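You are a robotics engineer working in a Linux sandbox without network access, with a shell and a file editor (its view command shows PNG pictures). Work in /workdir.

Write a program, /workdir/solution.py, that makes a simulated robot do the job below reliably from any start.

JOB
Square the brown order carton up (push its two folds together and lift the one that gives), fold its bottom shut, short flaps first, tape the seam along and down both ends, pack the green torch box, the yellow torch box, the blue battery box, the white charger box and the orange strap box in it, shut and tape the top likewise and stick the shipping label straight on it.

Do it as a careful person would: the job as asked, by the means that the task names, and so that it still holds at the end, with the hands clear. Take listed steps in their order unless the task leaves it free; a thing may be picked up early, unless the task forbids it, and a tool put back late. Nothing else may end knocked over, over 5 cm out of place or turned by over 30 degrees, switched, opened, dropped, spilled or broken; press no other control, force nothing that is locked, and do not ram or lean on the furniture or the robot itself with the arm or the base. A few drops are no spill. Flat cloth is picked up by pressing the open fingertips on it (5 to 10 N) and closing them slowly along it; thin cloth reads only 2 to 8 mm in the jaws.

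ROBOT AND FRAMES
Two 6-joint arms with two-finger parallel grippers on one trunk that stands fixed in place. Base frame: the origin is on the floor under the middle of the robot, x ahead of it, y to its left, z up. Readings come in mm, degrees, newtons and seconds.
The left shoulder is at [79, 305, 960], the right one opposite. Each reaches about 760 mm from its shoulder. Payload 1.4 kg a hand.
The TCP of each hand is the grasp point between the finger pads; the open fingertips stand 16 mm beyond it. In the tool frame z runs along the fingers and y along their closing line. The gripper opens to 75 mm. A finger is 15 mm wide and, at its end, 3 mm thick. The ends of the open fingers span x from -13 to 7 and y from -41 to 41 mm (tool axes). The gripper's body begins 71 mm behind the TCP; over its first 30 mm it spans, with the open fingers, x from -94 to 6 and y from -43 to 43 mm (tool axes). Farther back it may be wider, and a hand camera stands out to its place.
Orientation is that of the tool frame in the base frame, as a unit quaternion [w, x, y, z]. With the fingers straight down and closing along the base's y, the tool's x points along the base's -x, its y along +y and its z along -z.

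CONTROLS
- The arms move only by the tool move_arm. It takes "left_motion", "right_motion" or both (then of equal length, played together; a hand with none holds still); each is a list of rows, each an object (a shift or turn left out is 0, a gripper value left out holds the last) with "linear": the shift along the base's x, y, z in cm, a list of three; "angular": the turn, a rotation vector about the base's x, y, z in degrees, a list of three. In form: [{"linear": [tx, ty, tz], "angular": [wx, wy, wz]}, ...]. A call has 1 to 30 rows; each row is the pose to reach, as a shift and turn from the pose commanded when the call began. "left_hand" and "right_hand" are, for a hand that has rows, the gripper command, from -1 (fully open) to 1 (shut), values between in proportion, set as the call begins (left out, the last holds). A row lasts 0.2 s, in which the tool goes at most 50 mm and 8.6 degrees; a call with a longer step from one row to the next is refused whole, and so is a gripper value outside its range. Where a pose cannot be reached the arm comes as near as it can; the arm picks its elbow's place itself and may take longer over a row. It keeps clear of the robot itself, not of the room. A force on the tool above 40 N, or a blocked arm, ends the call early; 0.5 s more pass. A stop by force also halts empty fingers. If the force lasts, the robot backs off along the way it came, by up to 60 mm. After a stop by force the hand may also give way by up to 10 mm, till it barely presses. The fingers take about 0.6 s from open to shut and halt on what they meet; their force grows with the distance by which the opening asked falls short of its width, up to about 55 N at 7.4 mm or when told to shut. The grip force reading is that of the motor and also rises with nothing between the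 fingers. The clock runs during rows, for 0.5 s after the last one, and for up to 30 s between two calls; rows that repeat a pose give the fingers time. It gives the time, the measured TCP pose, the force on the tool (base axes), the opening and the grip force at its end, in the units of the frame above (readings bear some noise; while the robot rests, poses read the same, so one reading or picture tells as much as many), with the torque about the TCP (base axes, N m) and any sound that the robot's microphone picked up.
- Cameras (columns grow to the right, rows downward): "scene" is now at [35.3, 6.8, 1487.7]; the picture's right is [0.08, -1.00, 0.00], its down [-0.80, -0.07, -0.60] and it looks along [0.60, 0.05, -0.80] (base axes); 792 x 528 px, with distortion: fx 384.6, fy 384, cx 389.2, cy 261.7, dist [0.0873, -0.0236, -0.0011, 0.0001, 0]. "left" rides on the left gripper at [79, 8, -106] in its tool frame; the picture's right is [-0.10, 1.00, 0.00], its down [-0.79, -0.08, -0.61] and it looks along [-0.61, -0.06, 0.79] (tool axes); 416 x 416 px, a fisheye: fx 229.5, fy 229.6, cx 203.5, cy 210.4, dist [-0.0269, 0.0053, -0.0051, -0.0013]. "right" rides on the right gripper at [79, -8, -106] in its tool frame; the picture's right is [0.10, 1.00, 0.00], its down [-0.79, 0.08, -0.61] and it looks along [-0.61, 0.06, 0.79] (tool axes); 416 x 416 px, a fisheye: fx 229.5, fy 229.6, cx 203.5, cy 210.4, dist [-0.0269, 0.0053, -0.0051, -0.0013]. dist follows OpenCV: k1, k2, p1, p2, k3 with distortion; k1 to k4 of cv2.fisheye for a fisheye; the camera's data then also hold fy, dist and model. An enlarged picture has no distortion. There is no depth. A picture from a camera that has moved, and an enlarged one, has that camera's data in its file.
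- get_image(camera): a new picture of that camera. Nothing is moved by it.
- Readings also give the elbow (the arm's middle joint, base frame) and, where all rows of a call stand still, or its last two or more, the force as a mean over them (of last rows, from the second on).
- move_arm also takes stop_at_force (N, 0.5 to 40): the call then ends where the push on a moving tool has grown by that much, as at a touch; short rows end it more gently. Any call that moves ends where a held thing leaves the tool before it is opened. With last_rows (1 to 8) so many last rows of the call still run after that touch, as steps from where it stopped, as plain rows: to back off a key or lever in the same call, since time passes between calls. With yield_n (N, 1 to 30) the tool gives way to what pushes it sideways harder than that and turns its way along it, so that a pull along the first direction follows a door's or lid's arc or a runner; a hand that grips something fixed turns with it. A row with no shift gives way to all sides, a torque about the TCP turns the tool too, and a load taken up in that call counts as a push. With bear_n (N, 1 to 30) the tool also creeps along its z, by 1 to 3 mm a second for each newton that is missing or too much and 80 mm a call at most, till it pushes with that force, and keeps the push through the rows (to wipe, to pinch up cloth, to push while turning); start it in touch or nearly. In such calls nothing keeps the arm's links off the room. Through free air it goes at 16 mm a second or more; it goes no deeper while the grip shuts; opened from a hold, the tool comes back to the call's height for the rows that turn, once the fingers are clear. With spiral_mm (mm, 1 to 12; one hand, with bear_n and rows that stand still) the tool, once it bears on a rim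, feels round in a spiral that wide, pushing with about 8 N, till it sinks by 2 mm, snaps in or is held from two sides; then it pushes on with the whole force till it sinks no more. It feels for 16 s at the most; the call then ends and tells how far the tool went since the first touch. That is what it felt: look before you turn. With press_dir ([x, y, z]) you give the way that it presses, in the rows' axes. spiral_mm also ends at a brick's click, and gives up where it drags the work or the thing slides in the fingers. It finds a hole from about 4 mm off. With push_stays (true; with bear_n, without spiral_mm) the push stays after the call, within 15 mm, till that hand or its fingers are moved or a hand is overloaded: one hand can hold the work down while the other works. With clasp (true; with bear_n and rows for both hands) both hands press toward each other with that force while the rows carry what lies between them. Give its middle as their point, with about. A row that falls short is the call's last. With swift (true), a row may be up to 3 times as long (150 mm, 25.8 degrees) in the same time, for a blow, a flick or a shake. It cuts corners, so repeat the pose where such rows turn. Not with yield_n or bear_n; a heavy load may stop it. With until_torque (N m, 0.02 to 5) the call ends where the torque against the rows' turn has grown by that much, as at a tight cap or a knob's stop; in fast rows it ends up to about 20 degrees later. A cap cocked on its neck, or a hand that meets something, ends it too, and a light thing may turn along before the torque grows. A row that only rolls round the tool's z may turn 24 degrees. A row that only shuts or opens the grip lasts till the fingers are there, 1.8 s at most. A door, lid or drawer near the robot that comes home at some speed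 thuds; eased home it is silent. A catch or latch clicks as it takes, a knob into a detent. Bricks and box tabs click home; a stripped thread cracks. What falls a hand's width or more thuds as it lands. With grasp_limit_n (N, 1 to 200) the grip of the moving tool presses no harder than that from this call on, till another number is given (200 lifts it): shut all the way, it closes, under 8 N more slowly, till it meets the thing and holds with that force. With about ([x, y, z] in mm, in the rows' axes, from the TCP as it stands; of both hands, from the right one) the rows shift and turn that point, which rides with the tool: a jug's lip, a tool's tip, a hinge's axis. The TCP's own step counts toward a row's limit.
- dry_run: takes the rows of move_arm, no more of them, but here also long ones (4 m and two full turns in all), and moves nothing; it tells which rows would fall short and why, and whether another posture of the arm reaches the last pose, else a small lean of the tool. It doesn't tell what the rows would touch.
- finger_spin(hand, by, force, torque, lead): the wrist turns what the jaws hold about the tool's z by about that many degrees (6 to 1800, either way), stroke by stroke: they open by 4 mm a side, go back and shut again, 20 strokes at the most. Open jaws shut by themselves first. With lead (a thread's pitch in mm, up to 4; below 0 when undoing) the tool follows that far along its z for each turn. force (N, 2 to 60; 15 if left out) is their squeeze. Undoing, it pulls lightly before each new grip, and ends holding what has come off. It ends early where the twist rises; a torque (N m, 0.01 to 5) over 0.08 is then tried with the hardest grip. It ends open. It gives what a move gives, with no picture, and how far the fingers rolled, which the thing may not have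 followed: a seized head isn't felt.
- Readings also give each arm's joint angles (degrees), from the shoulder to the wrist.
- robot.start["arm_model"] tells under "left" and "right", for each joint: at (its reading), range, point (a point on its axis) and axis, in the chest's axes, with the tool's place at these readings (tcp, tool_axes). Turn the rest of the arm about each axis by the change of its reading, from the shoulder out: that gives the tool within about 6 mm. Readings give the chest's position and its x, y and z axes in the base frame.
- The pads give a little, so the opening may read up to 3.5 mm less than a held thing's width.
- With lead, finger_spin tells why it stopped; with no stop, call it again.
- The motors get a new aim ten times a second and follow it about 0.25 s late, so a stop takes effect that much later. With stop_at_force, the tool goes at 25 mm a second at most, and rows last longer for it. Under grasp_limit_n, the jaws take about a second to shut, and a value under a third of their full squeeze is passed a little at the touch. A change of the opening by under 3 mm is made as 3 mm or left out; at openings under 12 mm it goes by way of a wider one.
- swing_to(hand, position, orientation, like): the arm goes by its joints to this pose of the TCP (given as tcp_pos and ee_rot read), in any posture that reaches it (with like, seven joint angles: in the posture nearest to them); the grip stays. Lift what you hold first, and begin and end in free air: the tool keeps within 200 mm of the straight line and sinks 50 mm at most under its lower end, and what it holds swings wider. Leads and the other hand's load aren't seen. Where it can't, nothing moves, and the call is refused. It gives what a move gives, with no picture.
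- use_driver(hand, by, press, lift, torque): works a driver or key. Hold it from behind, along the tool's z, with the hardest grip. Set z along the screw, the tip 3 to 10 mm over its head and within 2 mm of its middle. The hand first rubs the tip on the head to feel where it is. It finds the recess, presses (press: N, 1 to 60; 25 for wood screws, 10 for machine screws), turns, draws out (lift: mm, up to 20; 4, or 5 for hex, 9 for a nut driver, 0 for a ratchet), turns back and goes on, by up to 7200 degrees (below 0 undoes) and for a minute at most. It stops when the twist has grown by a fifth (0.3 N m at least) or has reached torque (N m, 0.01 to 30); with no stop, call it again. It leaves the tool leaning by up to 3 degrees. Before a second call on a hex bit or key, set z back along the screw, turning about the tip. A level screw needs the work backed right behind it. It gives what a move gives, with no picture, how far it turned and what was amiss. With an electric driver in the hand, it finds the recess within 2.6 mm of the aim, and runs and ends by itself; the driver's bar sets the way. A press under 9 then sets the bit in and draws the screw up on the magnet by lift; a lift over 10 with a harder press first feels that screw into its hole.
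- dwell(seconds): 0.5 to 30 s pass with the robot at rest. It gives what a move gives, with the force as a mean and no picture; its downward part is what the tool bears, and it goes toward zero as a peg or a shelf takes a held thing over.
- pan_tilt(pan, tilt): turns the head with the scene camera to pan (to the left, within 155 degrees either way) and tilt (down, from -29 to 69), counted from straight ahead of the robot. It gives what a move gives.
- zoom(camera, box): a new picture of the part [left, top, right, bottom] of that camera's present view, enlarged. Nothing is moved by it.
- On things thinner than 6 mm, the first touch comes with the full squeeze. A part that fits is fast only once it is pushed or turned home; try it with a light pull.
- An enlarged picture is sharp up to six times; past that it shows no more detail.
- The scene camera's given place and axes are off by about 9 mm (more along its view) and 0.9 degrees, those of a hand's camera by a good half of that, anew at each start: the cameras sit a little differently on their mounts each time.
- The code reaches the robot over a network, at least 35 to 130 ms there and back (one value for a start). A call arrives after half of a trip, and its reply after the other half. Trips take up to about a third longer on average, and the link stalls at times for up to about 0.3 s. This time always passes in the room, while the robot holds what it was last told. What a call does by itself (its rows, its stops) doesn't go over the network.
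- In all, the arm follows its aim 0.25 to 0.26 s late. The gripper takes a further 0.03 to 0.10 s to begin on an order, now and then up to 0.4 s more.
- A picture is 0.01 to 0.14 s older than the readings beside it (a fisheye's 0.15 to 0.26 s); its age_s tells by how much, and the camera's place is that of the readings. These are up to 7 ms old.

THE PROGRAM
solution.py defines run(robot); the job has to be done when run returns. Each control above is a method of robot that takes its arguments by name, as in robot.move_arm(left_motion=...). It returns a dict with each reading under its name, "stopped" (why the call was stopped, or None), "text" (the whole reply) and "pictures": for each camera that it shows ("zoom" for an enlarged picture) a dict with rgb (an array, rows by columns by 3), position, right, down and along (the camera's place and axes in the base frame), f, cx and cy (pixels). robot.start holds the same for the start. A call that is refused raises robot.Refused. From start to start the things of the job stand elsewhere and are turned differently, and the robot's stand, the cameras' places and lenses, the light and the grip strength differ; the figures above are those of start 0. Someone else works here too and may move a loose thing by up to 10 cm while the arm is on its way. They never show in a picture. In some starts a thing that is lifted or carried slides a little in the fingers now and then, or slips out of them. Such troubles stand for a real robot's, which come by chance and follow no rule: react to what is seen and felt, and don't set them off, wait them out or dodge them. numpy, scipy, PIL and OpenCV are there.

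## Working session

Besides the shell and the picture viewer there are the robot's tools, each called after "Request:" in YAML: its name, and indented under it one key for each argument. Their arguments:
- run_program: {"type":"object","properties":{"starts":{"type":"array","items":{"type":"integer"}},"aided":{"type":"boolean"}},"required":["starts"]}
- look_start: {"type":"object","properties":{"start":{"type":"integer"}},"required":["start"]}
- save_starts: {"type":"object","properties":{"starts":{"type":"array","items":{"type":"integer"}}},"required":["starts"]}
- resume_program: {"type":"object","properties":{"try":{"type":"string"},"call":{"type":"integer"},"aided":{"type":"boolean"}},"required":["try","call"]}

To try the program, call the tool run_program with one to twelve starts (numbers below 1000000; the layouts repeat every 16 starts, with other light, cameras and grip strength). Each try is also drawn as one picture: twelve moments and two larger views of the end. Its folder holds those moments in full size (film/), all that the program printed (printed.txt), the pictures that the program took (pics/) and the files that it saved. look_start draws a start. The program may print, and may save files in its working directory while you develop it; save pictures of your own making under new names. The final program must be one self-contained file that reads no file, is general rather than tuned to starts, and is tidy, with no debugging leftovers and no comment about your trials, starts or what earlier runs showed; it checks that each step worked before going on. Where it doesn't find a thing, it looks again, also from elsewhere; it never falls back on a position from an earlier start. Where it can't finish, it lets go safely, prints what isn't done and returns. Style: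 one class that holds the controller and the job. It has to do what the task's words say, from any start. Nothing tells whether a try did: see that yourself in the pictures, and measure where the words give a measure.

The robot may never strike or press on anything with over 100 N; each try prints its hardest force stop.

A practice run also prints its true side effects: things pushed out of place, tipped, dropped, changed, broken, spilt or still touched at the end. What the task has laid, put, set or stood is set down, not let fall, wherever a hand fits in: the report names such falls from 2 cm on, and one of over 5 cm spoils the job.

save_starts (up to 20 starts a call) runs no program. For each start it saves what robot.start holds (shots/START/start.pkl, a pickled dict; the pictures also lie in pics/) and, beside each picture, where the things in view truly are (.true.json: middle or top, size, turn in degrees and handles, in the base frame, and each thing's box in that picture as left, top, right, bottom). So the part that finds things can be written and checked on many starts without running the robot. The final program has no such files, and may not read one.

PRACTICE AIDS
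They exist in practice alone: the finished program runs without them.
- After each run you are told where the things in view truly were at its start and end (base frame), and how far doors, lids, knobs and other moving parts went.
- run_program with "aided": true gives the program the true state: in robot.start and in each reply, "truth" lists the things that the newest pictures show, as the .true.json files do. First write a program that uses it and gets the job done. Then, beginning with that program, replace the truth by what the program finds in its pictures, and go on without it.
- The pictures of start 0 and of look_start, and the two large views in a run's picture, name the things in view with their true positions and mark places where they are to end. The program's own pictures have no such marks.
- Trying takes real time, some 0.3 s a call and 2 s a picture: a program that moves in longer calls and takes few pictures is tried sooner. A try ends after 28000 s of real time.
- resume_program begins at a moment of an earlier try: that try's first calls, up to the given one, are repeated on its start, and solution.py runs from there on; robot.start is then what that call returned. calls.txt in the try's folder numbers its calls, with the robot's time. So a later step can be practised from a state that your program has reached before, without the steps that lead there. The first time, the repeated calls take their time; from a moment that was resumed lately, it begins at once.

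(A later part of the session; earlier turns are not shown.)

```bash
cd /workdir; cat src/b_motion.py
```

```text
class CartonPacker:
    """The controller and the job. A step that goes wrong raises RuntimeError."""

    def __init__(self, robot):
        self.robot = robot
        self.reading = dict(robot.start)
        self.aim = {hand: self.tool(hand) for hand in HANDS}
        self.adrift = set()  # hands whose commanded pose is only roughly known since a call was stopped
        self.opening = {hand: FULL_OPENING for hand in HANDS}
        self.load = {hand: None for hand in HANDS}  # beads of what each hand carries, in its tool frame
        self.sounds = []
        self.random = np.random.default_rng(0)
        self.head = None
        self.mount = np.zeros(6)
        self.tint = None
        self.solids = {'trunk': [TRUNK]}
        self.poses = {}
        self.gun_grip = None  # the right tool's pose in the gun's frame
        self.roller_error = np.zeros(3)  # how far the held gun's roller is from where the readings put it
        self.holding_flaps = False
        self.box_taken_at = None  # the left tool's pose there
        self.packed = []
        self.middle_lane = None  # between the torch boxes, in the carton's frame
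        self.place = None  # the carton's x, y and yaw
        self.lying = True
        self.shear = 2.0  # angle between its walls
        self.upper = self.lower = OPEN  # its flaps that face up (or the robot), and the others

    # ------------------------------------------------------------ moving

    def call(self, control, **arguments):
        try:
            reply = getattr(self.robot, control)(**arguments)
        except self.robot.Refused as refusal:
            raise RuntimeError(f'{control} was refused: {refusal}') from None
        self.reading.update(reply)
        self.sounds += (reply.get('heard') or '').split(', ')
        return reply

    def tool(self, hand):
        w, x, y, z = self.reading[hand + '_ee_rot']
        return pose(self.reading[hand + '_tcp_pos'], Rotation.from_quat([x, y, z, w]).as_matrix())

    def width(self, hand):
        return self.reading[hand + '_grip_width']

    def lag(self, hand, point=(0, 0, 16)):
        """How far a point of the tool stays behind its commanded place."""
        return apply(self.aim[hand], point) - apply(self.tool(hand), point)

    def play(self, rows, grip=None, **options):
        """Run rows of poses, given by hand, with the grippers set to the given openings."""
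        self.opening.update(grip or {})
        for snags in range(8):
            before = self.aim
            trouble, rows = self.send(rows, grip or {}, options)
            if not trouble:
                return
            hand = 'left' if '(left hand)' in trouble else 'right'
            if 'left the tool' not in trouble:
                break
            if self.load[hand] is not None:
                self.load[hand] = None
                break
            # Nothing was meant to be held: the jaws only came free of something that they touched.
            if snags:
                grip = {**(grip or {}), hand: min(self.opening[hand] + 3, FULL_OPENING)}
                self.opening.update(grip)
            lags = sum(np.linalg.norm(np.array(poses[:30])[:, :3, 3] - self.aim[hand][:3, 3], axis=1) for hand, poses in rows.items())
            rows = self.rows_through({**{hand: [T] for hand, T in before.items()}, **{hand: poses[lags.argmin():] for hand, poses in rows.items()}})
        raise RuntimeError(trouble)

    def send(self, rows, grip, options):
        """Returns what stopped the rows, if anything did, and the rows from that call on."""
        while any(rows.values()):
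            arguments = {hand + '_hand': float(1 - 2 * opening / FULL_OPENING) for hand, opening in grip.items()}
            for hand, poses in rows.items():
                A = self.aim[hand]
                arguments[hand + '_motion'] = [
                    {'linear': ((T[:3, 3] - A[:3, 3]) / 10).tolist(), 'angular': to_rotvec(T[:3, :3] @ A[:3, :3].T).tolist()}
                    for T in poses[:30]]
            reply = self.call('move_arm', **arguments, **options)
            trouble = reply['stopped'] or next((key for key in reply if 'out of reach' in key), None)
            if trouble:
                self.aim, self.adrift = {hand: self.tool(hand) for hand in HANDS}, set(HANDS)
                return trouble, rows
            self.aim = {**self.aim, **{hand: poses[:30][-1] for hand, poses in rows.items()}}
            rows = {hand: poses[30:] for hand, poses in rows.items()}
        return None, rows

    def rows_through(self, ways, step=35.0, turn=7.0):
        """Rows that lead straight through each hand's list of poses; step and turn limit a row."""
        rows, at = {hand: [] for hand in ways}, self.aim
        for index in range(max(map(len, ways.values()))):
            to = {hand: reachable(hand, way[min(index, len(way) - 1)]) for hand, way in ways.items()}
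            count = max(1, int(np.ceil(max(rows_between(at[hand], to[hand], step, turn) for hand in ways) - 1e-6)))
            for hand in ways:
                rows[hand] += [reachable(hand, blend(at[hand], to[hand], (row + 1) / count)) for row in range(count)]
            at = to
        return rows

    def go(self, left=None, right=None, step=35.0, turn=7.0, rest=1, grip=None):
        """Move through one pose or a list of poses for each hand, then rest for some rows."""
        ways = {hand: way if isinstance(way, list) else [way] for hand, way in zip(HANDS, (left, right)) if way is not None}
        self.play({hand: poses + poses[-1:] * rest for hand, poses in self.rows_through(ways, step, turn).items()}, grip)

    def go_both(self, pairs, **options):
        self.go(*([pair[hand] for pair in pairs] for hand in HANDS), **options)

    def grip(self, hand, opening, rest=4, **options):
        self.play({hand: [self.aim[hand]] * rest}, {hand: opening}, **options)

    def descend(self, hand, T, above, beyond=0.0):
        """Come down on a pose from `above` it, making up for the arm's sag. Returns how much higher the tool came to rest."""
        self.go(**{hand: shifted(T, above)}, step=20, rest=2)
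        sag = self.lag(hand).clip(-15, 15)
        for shift in (above / 2, -beyond * unit(above)):
            self.go(**{hand: shifted(T, sag + shift)}, step=12, rest=2)
            if (self.lag(hand) - sag)[2] < -9:
                break
        return (self.tool(hand) - T)[2, 3]

    def feel_down(self, poses):
        """Lower the hands bit by bit about the given poses until they touch. Returns how much higher each one did."""
        self.go(**{hand: shifted(T, 9 * Z) for hand, T in poses.items()}, step=12, rest=3)
        sag = {hand: self.lag(hand)[2] for hand in poses}
        for height in range(6, -13, -3):
            free = [hand for hand in poses if self.lag(hand)[2] > sag[hand] - 2.5]
            if free:
                self.go(**{hand: shifted(poses[hand], height * Z) for hand in free}, rest=2)
        return {hand: Z * (self.tool(hand) - T)[2, 3] for hand, T in poses.items()}

    def beads(self, hand, q=None, opening=None, bare=False):
        """An arm with its hand and, unless bare, its load as beads, at joint angles (or a stack of them)."""
        q = solve(hand, self.aim[hand])[0] if q is None else q
        parts = hand_beads(hand, max(self.opening[hand], self.width(hand)) if opening is None else opening)
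        if self.load[hand] is not None and not bare:
            parts = np.vstack([parts, self.load[hand]])
        return np.concatenate([placed(T, beads) for T, beads in zip(links(hand, q), (*LINK_BEADS, parts))], -2)

    def obstacles(self, *ignored):
        return [part for name, parts in self.solids.items() if name not in ignored for part in parts]

    def room(self, hand, poses, obstacles, opening=None):
        """Clearance from the obstacles at each pose, cut down where a joint is near its limit."""
        q, margin = solve(hand, poses)
        return np.minimum(gap_to_solids(self.beads(hand, q, opening)[..., UPPER_BEADS:, :], obstacles), 4 * margin - 8)

    def route(self, hand, goal, opening):
        """Joint angles along a smooth way to goal that keeps clear of all that is known and of the other arm."""
        start = solve(hand, self.aim[hand])[0]
        obstacles, other = self.obstacles(), self.beads(OTHER[hand])
        coarse, fine = (0.5 - 0.5 * np.cos(np.linspace(0, np.pi, count)) for count in (28, 161))

        def way(bends, t):
            t = t[:, None]
            q = start + (goal - start) * t + 3 * t * (1 - t) * ((1 - t) * bends[..., None, :6] + t * bends[..., None, 6:])
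            return q.clip(np.minimum(JOINT_LOW + 4, np.minimum(start, goal)), np.maximum(JOINT_HIGH - 4, np.maximum(start, goal)))

        def gaps(q):
            beads = self.beads(hand, q, max(opening, self.width(hand)))
            solved, margin = solve(hand, forward(hand, q))
            unsound = (np.abs(solved - q).max(-1) > 1) | (margin < 0)
            return np.minimum(gap_to_solids(beads[..., UPPER_BEADS:, :], obstacles), gap_to_beads(beads, other) - 20) - 60 * unsound

        ends = gaps(np.array([start, goal]))
        wanted = np.minimum(40, np.minimum(ends[0] + 120 * coarse, ends[1] + 120 * (1 - coarse)))

        def lacks(bends):
            return np.concatenate([(wanted - gaps(way(bends, coarse))).clip(0), 0.12 * bends], -1)

        def slopes(bends):
            values = lacks(bends + np.vstack([np.zeros(12), np.eye(12)]))
            return (values[1:] - values[0]).T

        best, best_lack = np.zeros(12), np.inf
        for attempt in range(6):
            trials = 12.0 * attempt * self.random.normal(size=(40 if attempt else 1, 12))
            bends = trials[(lacks(trials) ** 2).sum(1).argmin()]
            bends = least_squares(lambda change: lacks(bends + change), np.zeros(12), lambda change: slopes(bends + change),
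                                  x_scale=15, max_nfev=14, ftol=0.01).x + bends
            lack = lacks(bends)[:-12].max()
            if lack < best_lack:
                best, best_lack = bends, lack
            if best_lack < 8 + 3 * attempt:
                break
        if gaps(way(best, fine)).min() < min(ends.min() - 5, 5):
            raise RuntimeError(f'the {hand} arm has no free way')
        return way(best, fine)

    def travel(self, left=None, right=None, grip=None, step=38.0):
        """Take one arm after the other through free air to a pose, or to joint angles."""
        for hand, goal in zip(HANDS, (left, right)):
            if goal is None:
                continue
            if goal.ndim == 2:
                goal, _ = solve(hand, reachable(hand, goal))
            opening = (grip or {}).get(hand, self.opening[hand])
            poses = forward(hand, self.route(hand, goal, opening))
            done = np.cumsum([0] + [rows_between(A, B, step, step / 5.5) for A, B in zip(poses, poses[1:])])
            if done[-1] > 0.02 or opening != self.opening[hand]:
                rows = list(poses[np.searchsorted(done, np.linspace(0, done[-1], int(done[-1]) + 2)[1:-1])]) + [poses[-1]]
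                self.go(**{hand: rows}, step=48, turn=8.4, grip={hand: opening} if grip and hand in grip else None)
            if hand in self.adrift:
                x, y, z, w = Rotation.from_matrix(self.aim[hand][:3, :3]).as_quat().tolist()
                self.call('swing_to', hand=hand, position=self.aim[hand][:3, 3].tolist(), orientation=[w, x, y, z],
                          like=self.reading[hand + '_joint angles'])
                self.adrift.remove(hand)

    def back_off(self, hand):
        """Stop pushing, and leave what the hand is near by the straight way that gains the most room."""
        T = self.tool(hand)
        directions = (Z, -T[:3, 2], Z - T[:3, 2], Z + SIDE[hand] * Y, Z - X, Z - SIDE[hand] * Y, SIDE[hand] * Y)
        ways = np.array([[shifted(T, distance * unit(direction)) for distance in (0, 10, 25, 45, 70, 100)] for direction in directions])
        rooms = np.minimum(self.room(hand, ways, self.obstacles()), 30)
        best = rooms.sum(1).argmax()
        self.go(**{hand: list(ways[best, :rooms[best].argmax() + 1])}, step=12)

    def park(self, *hands):
        self.travel(**{hand: PARKED for hand in hands or HANDS})
```

```bash
cd /workdir; cat src/d_flaps.py; cat src/z_end.py
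```

```text
    # ------------------------------------------------------------ the flaps

    def rim(self):
        """Frame at the middle of the creases of the upper flaps."""
        return self.body() @ pose(Z * DEPTH / 2)

    def work_place(self):
        y = max(0.0, self.lane()[0] + 145)
        return vec(412 if self.lower == OPEN else 445, y, 1 + 0.07 * y)

    def on_right_flap(self, rim, angle, force=0.0, x=-57.0):
        inward, up = on_flap(angle, 52)
        tip = vec(x, inward - LENGTH / 2, up)
        T = rim @ over_end('right', tip, np.interp(angle, (0, 60), (25, 40)), 2)
        return loaded('right', T, (rim[:3, :3] @ into_flap(angle, Y) * force, apply(rim, tip)))

    def on_far_flap(self, rim, angle, force=0.0, shove=0.0):
        inward, up = on_flap(angle, np.interp(angle, (70, 90), (72, 68)), 8)
        tip = vec(WIDTH / 2 - inward, np.interp(angle, (30, 70), (-10, -40)), up)
        T = rim @ over_end('right', tip, np.interp(angle, (0, 60), (25, 45)), np.interp(angle, (0, 60), (10, 0)))
        return loaded('right', T, (rim[:3, :3] @ (into_flap(angle, -X) * force - shove * X), apply(rim, tip)))

    def astride(self, rim, angle, force=0.0, roll=0.0, pinch=0.0):
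        """The left hand astride the near flap: one finger folds the left flap, and rolling folds the near one with the other.

        As it rolls, the hand slews so that the broad roots of its fingers stay out of the far flap's way.
        """
        inward, up = on_flap(angle, 42)
        tip = vec(np.interp(angle, (0, 75), (-59, -48)) + min(roll, 40) / 6, LENGTH / 2 - inward, up)
        slew = np.interp(angle, (-20, 40), (20, 6)) + np.interp(roll, (40, 100), (0, 10))
        T = rim @ over_end('left', tip, np.interp(roll, (30, 100), (15, 27)), slew, roll, 26 if roll else 34)
        push = rim[:3, :3] @ into_flap(roll / 2, X) * pinch
        return loaded('left', T, (rim[:3, :3] @ into_flap(angle, -Y) * force - push * (1, 1, 0), apply(rim, tip)),
                      (push, apply(T, (-5, -24, 10))))

    def on_near_flap(self, rim, angle, force=0.0, shove=0.0, beyond=0.0, opening=40.0):
        """One left finger on the near flap; the other reaches across the seam, bears on the far flap and braces against the gun."""
        inward, up = on_flap(angle, np.interp(angle, (60, 85), (72, 69)), 7)
        tip = vec(inward - WIDTH / 2, 60, up)
        T = rim @ over_end('left', tip, np.interp(angle, (0, 60), (35, 40)), 0, 0, -opening / 2 - 1)
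        return loaded('left', T, (rim[:3, :3] @ (into_flap(angle, X) * force + shove * X), apply(rim, tip)),
                      (-beyond * (Z + 0.3 * rim[:3, 1]), apply(rim, tip + (opening + 2) * X)))

    def fold_long_flap(self, hand, angle):
        """Follow the far flap down with the right hand, or the near one with the left.

        A finger that runs ahead of the flap slides to the crease, so each push starts from the angle reached.
        """
        def push(*stage):
            self.go(**{hand: (self.on_near_flap if hand == 'left' else self.on_far_flap)(self.rim(), *stage)}, step=14, rest=2)
            self.see_carton()
            x, _, z = apply(inverse(self.rim()) @ self.tool(hand), (5, -self.width(hand) / 2, 16))
            return np.degrees(np.arctan2(WIDTH / 2 + SIDE[hand] * x, z)) + 4

        shove = 1.0
        for _ in range(9):
            wanted = angle + 19
            angle = push(wanted, 5.6, shove)
            if angle > 66 and push(90, 11) > 80:
                return
            shove += np.clip(0.1 * (wanted - angle), -0.8, 1.0)
        raise RuntimeError('a long flap does not go down')

    def spread_flaps(self):
        """Bend the long flaps outward for a moment, since one that leans in would bar the short flaps' way.

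        Pushing them apart along the short diagonal also squares an open tube.
        """
        def inside(angle, force=0.0, rise=0.0, diagonal=0.0):
            rim, pair = self.rim(), {}
            inward, up = on_flap(angle, 68, -5)
            skew = np.clip(diagonal * (91 - self.shear), -4 * diagonal, 4 * diagonal) - WIDTH / 2 * np.cos(np.radians(self.shear))
            for hand, side in SIDE.items():
                tip = vec(side * (WIDTH / 2 - inward), 30 + side * skew, up + rise)
                T = rim @ over_end(hand, tip, 52 - 3 * side, 15 + 17 * side)
                push = side * skew / (WIDTH / 2 - inward) * Y - into_flap(angle, -side * X)
                pair[hand] = loaded(hand, T, (force * rim[:3, :3] @ push, apply(rim, tip)))
            return pair

        for diagonal in (3.5, 5, 6.5):
            self.reach_for(lambda: inside(12, rise=55), self.see_carton, grip={'left': 0, 'right': 0})
            self.go_both([inside(*stage, 0, diagonal) for stage in ((12, 0), (0, 0), (-8, 3.5), (-17, 5.3))], step=12, rest=5)
            self.go_both([inside(-10), inside(8, rise=55)], step=15)
            self.set_carton(upper=SPLAYED)
            self.see_carton()
            if 86.5 < self.shear < 96:
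                return
        raise RuntimeError('the carton does not stand square')

    def fold_flaps(self):
        """Fold the short flaps, then the long ones. The left hand stays on them and holds them flat."""
        def start():
            rim = self.rim()
            return {'left': shifted(self.astride(rim, -20), 25 * rim[:3, 1] + 10 * Z),
                    'right': shifted(self.on_right_flap(rim, -20), -20 * rim[:3, 1])}

        self.reach_for(start, self.see_carton, grip={'left': 64, 'right': 0})
        first = self.rim()
        along = first[:3, 1]
        stages = ((-20, 0), (0, 0), (22, 4), (50, 5))
        self.go([self.astride(first, angle, 1.12 * force) for angle, force in stages],
                [self.on_right_flap(first, *stage) for stage in stages], step=10)
        self.go([self.astride(first, *stage) for stage in ((75, 6.2), (94, 6.7))],
                [self.on_right_flap(first, *stage) for stage in ((75, 5.4), (95, 5.7))], step=10)
        self.go(right=[self.on_right_flap(first, *stage) for stage in ((70, 2), (40, 0), (40, 0, 25), (70, 3.5, 25), (97, 5.7, 25))], step=12)
        self.set_carton(upper=HALF_SHUT)
        self.go(left=[self.astride(first, 96, 6.7, *stage) for stage in ((30, 1), (50, 3), (65, 4), (80, 4.5), (100, 5.5))],
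                step=10, turn=5, grip={'left': 48})
        self.see_carton()

        off = self.on_right_flap(first, 80, 0, 25)
        behind = self.on_far_flap(self.rim(), -20)
        self.go(right=[off, shifted(off, 60 * Z - 100 * along), shifted(behind, -110 * along), behind], step=25)
        self.fold_long_flap('right', 0)
        self.go(left=[self.astride(first, 92, 0, 70), self.astride(first, 88, 0, 40), shifted(self.astride(first, 88, 0, 5), 15 * Z)],
                step=12, grip={'left': 57})
        self.go(left=self.on_near_flap(self.rim(), 8, opening=57), step=12, rest=0)
        self.go(left=self.on_near_flap(self.rim(), 20), step=12, rest=0, grip={'left': 40})
        self.fold_long_flap('left', 25)
        self.go(left=self.on_near_flap(self.rim(), 90, 8, beyond=8), step=12, rest=2)
        off = self.on_far_flap(self.rim(), 90)
        self.go(right=[off, shifted(off, 70 * Z - 60 * along)], step=20)
        self.holding_flaps = True
        self.set_carton(upper=SHUT, shear=90.0)
        self.see_carton()

    def steps(self):
        return [('find the things', self.survey),
                ('lay the tape gun ready', self.lay_gun_ready),
                ('square the carton up', self.square_up),
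                ('stand it bottom up', self.turn_carton),
                ('bring it within reach', lambda: self.slide_carton(self.work_place())),
                ('spread the long flaps', self.spread_flaps),
                ('fold the bottom shut', self.fold_flaps),
                ('tape the bottom', self.tape_seam),
                ('tip it over', self.turn_carton),
                ('stand it upright', lambda: self.turn_carton(70)),
                ('pack the boxes', self.pack),
                ('bring it within reach', lambda: self.slide_carton(self.work_place(), heavy=True)),
                ('spread the long flaps', self.spread_flaps),
                ('fold the top shut', self.fold_flaps),
                ('tape the top', self.tape_seam),
                ('put the tape gun back', self.put_gun_back),
                ('lay the label on the carton', self.lay_label),
                ('rub the label down', self.rub_label)]

    def let_go(self):
        """Take the hands off, put down what they still hold and park them. A hand that holds untaped flaps shut stays."""
        hands = ('right',) if self.holding_flaps else HANDS
        for hand in hands:
            self.back_off(hand)
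        if self.load['left'] is not None:
            self.put_box_back()
        if self.load['right'] is not None and 'gun' not in self.solids:
            self.lay_gun(self.poses['gun'])
        self.park(*hands)

    def succeeds(self, name, step, tries=4):
        for attempt in range(tries):
            try:
                if attempt:
                    self.let_go()
                    self.overview()
                step()
                return True
            except RuntimeError as trouble:
                print(f'Trouble in trying to {name}: {trouble}')
        return False

    def work(self):
        steps = self.steps()
        for index, (name, step) in enumerate(steps):
            if not self.succeeds(name, step):
                self.holding_flaps = False
                self.succeeds('let go', self.let_go)
                print('Not done:', '; '.join(name for name, _ in steps[index:]))
                return
        print('The carton is packed, taped and labelled.')


def run(robot):
    CartonPacker(robot).work()
```

```bash
cd /workdir; cat src/d_carton.py; cat src/c_sight.py
```

```text
    # ------------------------------------------------------------ squaring the carton

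    def lane(self):
        """The range of y between the two boards."""
        right, left = (np.vstack(corners(self.solids[name]))[:, 1] for name in ('tools board', 'order board'))
        return right.max(), left.min()

    def at_folds(self, base, shear, force, leans, lift=0.0, apart=0.0):
        """Both hands squeezing the folds of the lying carton. base is the middle of the wall it lies on."""
        R = base[:3, :3]
        left_tip = apply(base, (0, LENGTH / 2 + 4 + apart, lift))
        fold = apply(base, vec(0, -LENGTH / 2 - 2 - apart, 4) + rot(X, -shear) @ (0, -WIDTH, 0))
        squeeze = force * unit(apply(base, (0, LENGTH / 2, 4)) - fold)
        ahead = np.interp(np.hypot(fold[0] - 60, fold[1] + 300) + 0.5 * (fold[2] - TABLE), (480, 610), (20, 44))
        left, right = (R @ rot(X, -lean) @ rot(Y, -tilt) @ DOWN for lean, tilt in zip(leans, (20, ahead)))
        overlap = np.interp(shear, (2, 8, 22, 45), (3, 9, 9, 13))
        planted = -Z * min(force, 2.5) * (lift == 0)
        return {'left': loaded('left', at_tip(left_tip, left, x=6), (planted - squeeze * (1, 1, 0.3), left_tip)),
                'right': loaded('right', pose(fold + right @ (-2, -5, overlap - 16), right), (squeeze + 0.6 * Z * (shear > 3), fold))}

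    def base_frame(self):
        return level(*self.place) @ pose((0, WIDTH / 2 * np.cos(np.radians(self.shear)), 0))

    def reach_for(self, goals, see, grip):
        """Travel to the poses that goals() gives, and look again there, until the carton is where they expect it."""
        for _ in range(4):
            before = self.place
            self.travel(**goals(), grip=grip)
            see()
            if np.linalg.norm((self.place - before) * (1, 1, 2.5)) < 15:
                return
        raise RuntimeError('the carton does not stay put')

    def pop(self):
        """Push the folds of the flat carton together, lifting the right one, until it gives.

        Returns the heights at which the hands felt the table, and the carton's base frame.
        """
        def start(height):
            pair = self.at_folds(self.base_frame(), 2, 0, (6, -4), apart=12)
            return {hand: shifted(pair[hand], Z * height) for hand in HANDS}

        def squeeze(*stages, rest=2):
            pairs = [self.at_folds(base, *stage) for stage in stages]
            self.go_both([{hand: shifted(pair[hand], felt[hand]) for hand in HANDS} for pair in pairs], step=8, rest=rest)
            return np.linalg.norm(apply(self.tool('left'), (0, 0, 16)) - apply(self.tool('right'), (0, 0, 10)))

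        self.reach_for(lambda: start(70), self.see_carton, grip={'left': 0, 'right': 0})
        base, leans, above = self.base_frame(), (8, 18), start(70)
        soft, firm = (self.at_folds(base, 22, force, leans)['right'] for force in (0, 15))
        force = min(21, 15 * LONGEST_LAG / np.linalg.norm((firm - soft)[:3, 3]))
        felt = self.feel_down(start(0))
        squeeze((2, 0, (6, -4), 2, 12), (2, 3, (8, -6), 2), (2, 8, (8, -6)))
        flat = squeeze((8, 8, (8, -8)), (22, 8, (8, 0)), (22, 8, leans))
        for rest in (8, 14) + (20,) * 14:
            squeeze((22, 10, leans), (22, force, leans), rest=rest)
            if squeeze((24, 10, leans), (42, 8, (8, 14)), rest=6) < min(flat - 12, 415):
                self.see_tube()
                if self.shear > 15:
                    return felt, base
                break
        squeeze((22, 4, (8, 0)), (3, 4, (8, -6)), (3, 0, (8, -6), 4, 10))
        self.go_both([above])
        raise RuntimeError('the carton did not open')

    def square_up(self):
        """Open the carton and fold it past square for a while, so that it springs back to square."""
        def held(base, shear, force, lift=12.0, apart=0.0):
            leans = np.interp(shear, (45, 78, 100, 125), (8, 26, 46, 60)), np.interp(shear, (55, 125), (12, 20))
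            pair = self.at_folds(base, shear, force, leans, lift, apart)
            return {hand: shifted(pair[hand], felt[hand]) for hand in HANDS}

        self.see_tube()
        if self.shear > 85:
            return
        if self.shear < 15:
            self.set_carton(shear=2.0)
            (felt, base), shear = self.pop(), 45.0
        else:
            felt, base, shear = dict.fromkeys(HANDS, 0 * Z), self.base_frame(), self.shear
            self.travel(**{hand: shifted(T, 30 * Z) for hand, T in held(base, shear, 0, apart=25).items()}, grip={'left': 0, 'right': 0})
            self.go_both([held(base, shear, 0, apart=15)], step=12)
        right, left = self.lane()
        goal = level(410, max(right + 145, left - 330), 0)
        self.go_both([held(blend(base, goal, share), shear + (78 - shear) * share, 4.5) for share in np.linspace(0, 1, 5)]
                     + [held(goal, shear, 4) for shear in (90, 102, 115, 127)], step=10, rest=2)
        self.call('dwell', seconds=10)
        self.go_both([held(goal, shear, 0) for shear in (110, 95, 82)] + [held(goal, 78, 0, lift=70, apart=45)], step=15)
        self.set_carton((*goal[:2, 3], 0), shear=90.0)
        self.see_tube()
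        if self.shear < 85:
            raise RuntimeError('the carton is not square')

    # ------------------------------------------------------------ moving the carton

    def clasped(self, middle, yaw, pitch, force, apart=0.0):
        """Both hands pressing the outer face of an open finger on the carton's end walls."""
        W, pair = pose(middle, rot(Z, yaw) @ rot(Y, pitch)), {}
        for hand, side in SIDE.items():
            tip = vec(0, side * (LENGTH / 2 + 2 + apart), 0)
            R = frame(rot(Z, -25 * side) @ X, -Z)
            T = W @ at_tip(tip, R, x=1, y=-side * (FULL_OPENING / 2 + 3))
            pair[hand] = loaded(hand, T, (0.6 * Z * (force > 0) - side * force * W[:3, 1], apply(W, tip)))
        return pair

    def balance_point(self):
        return apply(self.body(), Z * 15 * ((self.lower == SHUT) - (self.upper == SHUT)))

    def clasp_way(self, goal, turn, pitch, heavy=False):
        """Arguments of clasped along the way that takes the carton to goal, turning it forward by a right angle or not at all."""
        start, yaw, force = self.balance_point(), self.place[2], 10 if heavy else 6
        ahead = ((np.vstack(corners(self.solids['carton'])) - start) @ rot(Z, yaw)[:, 0]).max()
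        lift = 28 if turn else 0 if heavy else 12

        def stage(share, rise, *squeeze):
            gone, angle = min(1, 2 * share), 90 * turn * share
            height = (rot(Y, -angle) @ vec(ahead, 0, start[2] - TABLE))[2]
            return (vec(*(start[:2] + gone * (goal[:2] - start[:2])), TABLE + height + rise), yaw + gone * (goal[2] - yaw), pitch + angle, *squeeze)

        return ([stage(0, 15, 0, 28), stage(0, 0, 0, 8), stage(0, 0, force)] + [stage(share, lift, force) for share in np.linspace(0, 1, 7)]
                + [stage(1, -3, force), stage(1, -5, 2.5), stage(1, -2, 0, 6), stage(1, 10, 0, 28)])

    def best_clasp(self, goals, turn, heavy=False):
        """The roomiest way to one of the goals: its room, the goal and the hands' pitch."""
        obstacles, options = self.obstacles('carton'), []
        for goal, pitch in itertools.product(goals, (15, 20, 25, 30, 35) if turn else (30, 45, 60, 75, 90)):
            pairs = [self.clasped(*stage) for stage in self.clasp_way(goal, turn, pitch, heavy)]
            room = min(self.room(hand, np.array([pair[hand] for pair in pairs]), obstacles, FULL_OPENING).min() for hand in HANDS)
            options.append((min(room, 35) - 0.05 * abs(pitch - (25 if turn else 55)), goal, pitch))
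        return max(options, key=lambda option: option[0])

    def carry_carton(self, goals, turn=False, heavy=False):
        plan = {}

        def approach():
            room, plan['goal'], plan['pitch'] = self.best_clasp(goals, turn, heavy)
            if room < -4:
                raise RuntimeError('the hands have no room to take the carton')
            return self.clasped(*self.clasp_way(plan['goal'], turn, plan['pitch'], heavy)[0])

        self.reach_for(approach, self.see_carton, grip=dict.fromkeys(HANDS, FULL_OPENING))
        pairs = [self.clasped(*stage) for stage in self.clasp_way(plan['goal'], turn, plan['pitch'], heavy)]
        self.go_both(pairs[1:3], step=9, rest=2)
        self.go_both(pairs[3:-3], step=12, turn=5, rest=1)
        self.go_both(pairs[-3:-2], step=3, rest=3)
        self.go_both(pairs[-2:], step=9, grip=dict.fromkeys(HANDS, FULL_OPENING))
        if turn:
            if not self.lying:
                self.upper, self.lower = self.lower, self.upper
            self.lying = not self.lying
        self.set_carton(plan['goal'])
        self.see_carton()

    def slide_carton(self, goal, heavy=False, slack=12):
        """Bring the carton to a place, unless it is there already."""
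        for _ in range(3):
            if np.linalg.norm((self.place - goal) * (1, 1, 3)) < slack:
                return
            self.carry_carton([goal], heavy=heavy)
            slack = max(slack, 25)

    def turn_carton(self, prefer_y=0.0):
        """Tip the carton forward, away from the robot, by a right angle."""
        right, left = self.lane()
        middle = (right + left) / 2
        goals = [(x, y, 0) for x in (385, 400) for y in {np.clip(prefer_y, right + 150, left - 150), middle}]
        if self.best_clasp(goals, True)[0] < 10:
            self.slide_carton((420, middle, 0))
        self.carry_carton(goals, turn=True)

    # ------------------------------------------------------------ seeing

    def unhidden(self, view, bare=False):
        """Per pixel: 0 where an arm or, unless bare, what it holds is in the way, else 1."""
        clear = np.ones(view['rgb'].shape[:2], np.float32)
        for hand in HANDS:
            beads = self.beads(hand, solve(hand, self.tool(hand))[0], self.width(hand), bare)
            depths = (beads[:, :3] - view['position']) @ view['along']
            beads, depths = beads[depths > 60], depths[depths > 60]
            for pixel, radius in zip(project(view, beads[:, :3]), view['f'] * (1.15 * beads[:, 3] + 11) / depths):
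                cv2.circle(clear, tuple(int(value) for value in pixel.clip(-9000, 9000)), int(radius), 0, -1)
        return clear

    def overview(self):
        """The head's whole view, with its colours worked out and what lies beyond the table masked."""
        view = remounted(self.call('get_image', camera='scene')['pictures']['scene'], self.mount)
        if self.tint is None:
            self.tint = table_tint(view)
        values, unhidden = chroma(view), self.unhidden(view)
        light = table_light(values, self.tint, unhidden)
        self.head = dict(view, size=view['rgb'].shape[1::-1], rgb=None, lights=np.dstack([values[..., 2], light]))
        tiles = corners(solid(pose(), (x, y, TABLE), (130, 200, 0)) for x in range(215, 1020, 130) for y in range(-700, 701, 200))
        return dict(view, tones=tones(values, self.tint, light), unhidden=unhidden * (outline(view, tiles) > 0), print=3)

    def close_up(self, point, radius, bare=False):
        """An enlarged view from the head of what lies within radius of a point, matched to the overview's exposure."""
        size = np.array(self.head['size'])
        half = radius * self.head['f'] / np.dot(point - self.head['position'], self.head['along'])
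        half = np.clip(half, size[1] / 12, size[1] / 2) * size / size[1]
        middle = np.clip(project(self.head, point), half, size - half)
        left, top, right, bottom = box = [int(value) for value in (*(middle - half), *(middle + half))]
        view = halved(remounted(self.call('zoom', camera='scene', box=box)['pictures']['zoom'], self.mount))
        values, unhidden = chroma(view), self.unhidden(view, bare)
        before, light = np.moveaxis(cv2.resize(self.head['lights'][top:bottom, left:right], unhidden.shape[::-1]), -1, 0)
        exposure = np.median((values[..., 2] - before)[unhidden >= unhidden.max()])
        strokes = 3 if view['f'] < 600 else 5  # pixels across printed strokes
        return dict(view, tones=tones(values, self.tint, light + exposure), unhidden=unhidden, print=strokes)

    def calibrate(self):
        views = []
        for pan, tilt in ((-45, 66), (-30, 35), (30, 35), (45, 66), (0, 68), (0, 53)):
            self.call('pan_tilt', pan=pan, tilt=tilt)
            views.append(self.call('get_image', camera='scene')['pictures']['scene'])
        self.mount = mounting_error(views)

    def search(self, view, scores, model, height, yaws, joined=5):
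        """The places (x, y, yaw) at which a model fits patches of its colour, the best first."""
        def cover(place):
            return covered(view, scores, model(*place))

        def fit(place):
            return agreement(view, scores, model(*place))

        def centred(point, yaw):
            moments = cv2.moments(outline(view, sum(model(*point[:2], yaw)[::2], [])) * view['unhidden'])
            middle = on_plane(view, vec(moments['m10'], moments['m01']) / (moments['m00'] + 1), height)
            return vec(*(2 * point - middle)[:2], yaw)

        points = patches(view, scores[0], height, joined)
        behind, beside, _ = apply(inverse(self.poses['card']), points).T
        groups = [sorted((centred(point, yaw) for yaw in yaws), key=cover)[-4:] for point in points[(behind < 0) | (abs(beside) > 260)]]
        found = [max((fitted(view, scores, model, trial, (12, 12, 8), rounds=1) for trial in group), key=cover)
                 for group in sorted(groups, key=lambda group: fit(group[-1]))[-5:]]
        return sorted((place for place in found if fit(place) > 0), key=fit, reverse=True)

    def locate(self, name, scoring, model, height, radius, yaws, guess=None, joined=5, good=0.6, around=None):
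        """A thing's place (x, y, yaw) and a view of it. It is sought at guess, around a point, all over, then with the head turned."""
        def guesses():
            if guess is not None:
                yield guess
            for point in (guess, around):
                if point is not None:
                    view = self.close_up(vec(*point[:2], height), radius + 170)
                    yield from self.search(view, scoring(view), model, height, yaws, joined)[:2]
            for pan in (0, 30, -30):
                if pan:
                    self.call('pan_tilt', pan=pan, tilt=50)
                view = self.overview()
                if pan:
                    self.call('pan_tilt', pan=0, tilt=53)
                    self.overview()
                yield from self.search(view, scoring(view), model, height, yaws, joined)[:3]

        for trial in guesses():
            near = self.close_up(vec(*trial[:2], height), radius)
            scores = scoring(near)
            if trial is guess and in_sight(near, model(*guess)) < 0.25 and covered(near, scores[:1], model(*guess)) > -20:
                return guess, near
            turns = (0, 180) if len(scores) > 1 else (0,)
            place = max((fitted(near, scores, model, trial + (0, 0, turn), (8, 8, 4)) for turn in turns),
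                        key=lambda place: covered(near, scores, model(*place)))
            if agreement(near, scores, model(*place)) > good:
                return place, near
        raise RuntimeError(f'the {name} is not to be seen')

    def known_place(self, name):
        return vec(*self.poses[name][:2, 3], heading(self.poses[name])) if name in self.poses else None

    def body(self, place=None, shear=None):
        """Frame at the middle of the carton's walls, with z toward its upper (or near) end."""
        place = self.place if place is None else place
        if self.lying:
            rise = CARD + WIDTH / 2 * np.sin(np.radians(self.shear if shear is None else shear))
            return level(*place, TABLE + rise) @ pose(R=rot(Y, -90))
        return level(*place, TABLE + DEPTH / 2 + (FLAP if self.lower == OPEN else CARD / 2))

    def carton_at(self, place=None, shear=None, upper=None):
        return carton_solids(self.body(place, shear), self.shear if shear is None else shear,
                             self.upper if upper is None else upper, self.lower)

    def set_carton(self, place=None, **state):
        self.place = self.place if place is None else np.array(place, float)
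        vars(self).update(state)
        self.solids['carton'] = self.carton_at()

    def see_carton(self, with_shear=False):
        """The carton's place, and the angle between its walls as long as that can change."""
        def model(x, y, yaw, shear=self.shear):
            return [corners(self.carton_at((x, y, yaw), shear))]

        def scoring(view):
            flaps = [solid(self.rim(), (15, 0, 55), (WIDTH + 50, LENGTH + 50, 110))] if self.upper == HALF_SHUT else []
            contents = [solid(self.rim(), (0, 0, -35), (WIDTH, LENGTH - 40, 0))] if self.packed else []
            if self.packed and self.upper == SHUT:
                contents = [solid(self.label_place(), (0, 0, 0), (LABEL_SIZE[0] + 50, LABEL_SIZE[1] + 40, 0))]
            score = likeness(view, 'brown') * (outline(view, corners(flaps)) == 0)
            score = np.where(outline(view, corners(self.solids['card'])) > 0, score.clip(-1, 0), score)
            return [np.where(outline(view, corners(contents)) > 0, score.clip(0), score)]

        (x, y, yaw), view = self.locate('carton', scoring, model, self.body((0, 0, 0))[2, 3], 260, range(-45, 46, 15), self.place,
                                        good=0.3 if self.upper == HALF_SHUT else 0.55)
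        place = vec(x, y, wrap(yaw, 180))
        if with_shear or self.shear > 45 and self.lower == OPEN and self.upper in (OPEN, SPLAYED):
            *place, self.shear = fitted(view, scoring(view), model, vec(*place, self.shear), (5, 5, 2, 4))
        self.set_carton(place)
        return view

    def see_tube(self):
        """The lying carton's place and the angle between its walls."""
        view = self.close_up(vec(*self.place[:2], TABLE + 70), 290)
        scores = [likeness(view, 'brown')]

        def model(x, y, yaw, shear):
            return [corners(self.carton_at((x, y, yaw), np.clip(shear, 2, 135)))]

        x, y, _ = next(iter(patches(view, scores[0], TABLE + 70, 5)), (*self.place[:2], 0))
        found = [fitted(view, scores, model, vec(x, y, self.place[2], shear), (12, 12, 5, 12)) for shear in (5, 50, 90)]
        best = max(found, key=lambda parameters: agreement(view, scores, model(*parameters)))
        self.set_carton(best[:3], shear=float(np.clip(best[3], 2, 135)))
        if agreement(view, scores, model(*best)) < 0.6:
            self.see_carton()

    def see_gun(self):
        place, _ = self.locate('tape gun', coloured('red'), lambda *place: [gun_red_parts(level(*place, GUN_HEIGHT))], GUN_HEIGHT + 20,
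                            190, range(0, 360, 15), self.known_place('gun'), joined=25)
        self.set_gun(level(*place, GUN_HEIGHT))

    def set_gun(self, G):
        self.poses['gun'], self.solids['gun'] = G, gun_solids(G)

    def see_label(self):
        def model(*place):
            return [label_parts(level(*place, LABEL_HEIGHT), FLAT)]

        (x, y, yaw), _ = self.locate('label', coloured('white'), model, LABEL_HEIGHT, 110, range(-45, 46, 15), self.known_place('label'))
        label = self.poses['label'] = level(x, y, wrap(yaw, 180), LABEL_HEIGHT)
        self.solids['feeder'] = [solid(label, (26, 0, -38), (114, 116, 76)), solid(label, (0, 0, 0), (*LABEL_SIZE, 2))]

    def resting(self, colour, x, y, yaw):
        """The pose of a box at a place on its board, or beside it."""
        outside = max((max(np.abs(apply(inverse(T), (x, y, 0))[:2]) - half[:2]) for T, half in self.solids.get('order board', [])), default=-99)
        return level(x, y, yaw, np.interp(outside, (-10, 20), (BOARD_TOP, TABLE)) + GOODS[colour][2] / 2)

    def box_model(self, colour):
        return lambda *place: box_layers(self.resting(colour, *place), np.array(GOODS[colour]), self.head['position'])

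    def box_scoring(self, colour):
        """Scores a view for a box, leaving out what the boxes in front of it hide."""
        def distance(name):
            return np.linalg.norm((self.poses[name][:3, 3] - self.head['position'])[:2]) if name in self.poses else np.inf

        in_front = corners(self.solids[name][0] for name in GOODS if name in self.solids and distance(name) < distance(colour) - 30)
        return lambda view: box_scores(dict(view, unhidden=view['unhidden'] * (outline(view, in_front) == 0)), colour)

    def see_box(self, colour):
        length, _, height = GOODS[colour]
        others = [self.poses[name][:3, 3] for name in GOODS if name in self.solids]
        place, view = self.locate(colour + ' box', self.box_scoring(colour), self.box_model(colour), BOARD_TOP + height / 2, length / 2 + 50,
                                  range(0, 360, 20), self.known_place(colour), good=0.45, around=np.mean(others, 0) if others else None)
        self.set_box(colour, self.resting(colour, *place))
        return view

    def box_has_moved(self, colour, before):
        """Whether a box, of which the hand may now hide a part, fits its known place worse than in an earlier view."""
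        layers = self.box_model(colour)(*self.known_place(colour))
        now = self.close_up(self.poses[colour][:3, 3], GOODS[colour][0] / 2 + 50)
        fits = [agreement(view, [score * now['unhidden'] for score in self.box_scoring(colour)(view)], layers) for view in (before, now)]
        return fits[1] < fits[0] - 0.25

    def set_box(self, colour, B):
        self.poses[colour], self.solids[colour] = B, [solid(B, (0, 0, 0), GOODS[colour])]

    def see_card(self):
        def model(*place):
            return [corners([sign_solid(level(*place))])]

        view = self.overview()
        white = [cv2.morphologyEx(likeness(view, 'white'), cv2.MORPH_CLOSE, np.ones((25, 25))) * view['unhidden']]
        trial = max((vec(x, y, 0) for x in range(500, 900, 40) for y in range(-200, 350, 50)), key=lambda place: covered(view, white, model(*place)))
        self.poses['card'] = level(*fitted(view, white, model, trial, (20, 20, 4)))
        self.solids['card'] = [sign_solid(self.poses['card'])]

    def see_scale(self):
        """Correct the head camera's place along its view by the known size of the flat carton."""
        def model(x, y, yaw, nearer):
            return [[part - nearer * view['along'] * (0, 0, 1) for part in corners(self.carton_at((x, y, yaw)))]]

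        view = self.see_carton()
        nearer = fitted(view, [likeness(view, 'brown')], model, vec(*self.place, -OUTLINE_GAIN), (3, 3, 1, 8))[3]
        self.mount[2] += np.clip(nearer + OUTLINE_GAIN, -20, 20)
        self.overview()
        self.see_carton()

    def see_boards(self):
        """The two boards, each of which lies under some of the things."""
        goods = np.mean([self.poses[colour][:2, 3] for colour in GOODS], 0)
        tools = (self.poses['label'][:2, 3] + 2 * self.poses['gun'][:2, 3]) / 3
        for name, size, middle, yaw in (('order board', (210, 320, 8), goods, heading(self.poses['green'])),
                                        ('tools board', (340, 270, 8), tools, heading(self.poses['label']))):
            def model(*place, size=size):
                return [corners([solid(level(*place), (0, 0, 4), size)])]

            near = self.close_up(vec(*middle, TABLE), 260)
            self.poses[name] = level(*fitted(near, [likeness(near, 'slate')], model, vec(*middle, yaw), (25, 25, 4)))
            self.solids[name] = [solid(self.poses[name], (0, 0, 4), size)]

    def survey(self):
        self.travel(PARKED, PARKED, grip={'left': 0, 'right': 0})
        self.calibrate()
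        self.see_card()
        self.see_scale()
        self.see_gun()
        self.see_label()
        for colour in GOODS:
            self.see_box(colour)
        self.see_boards()
```

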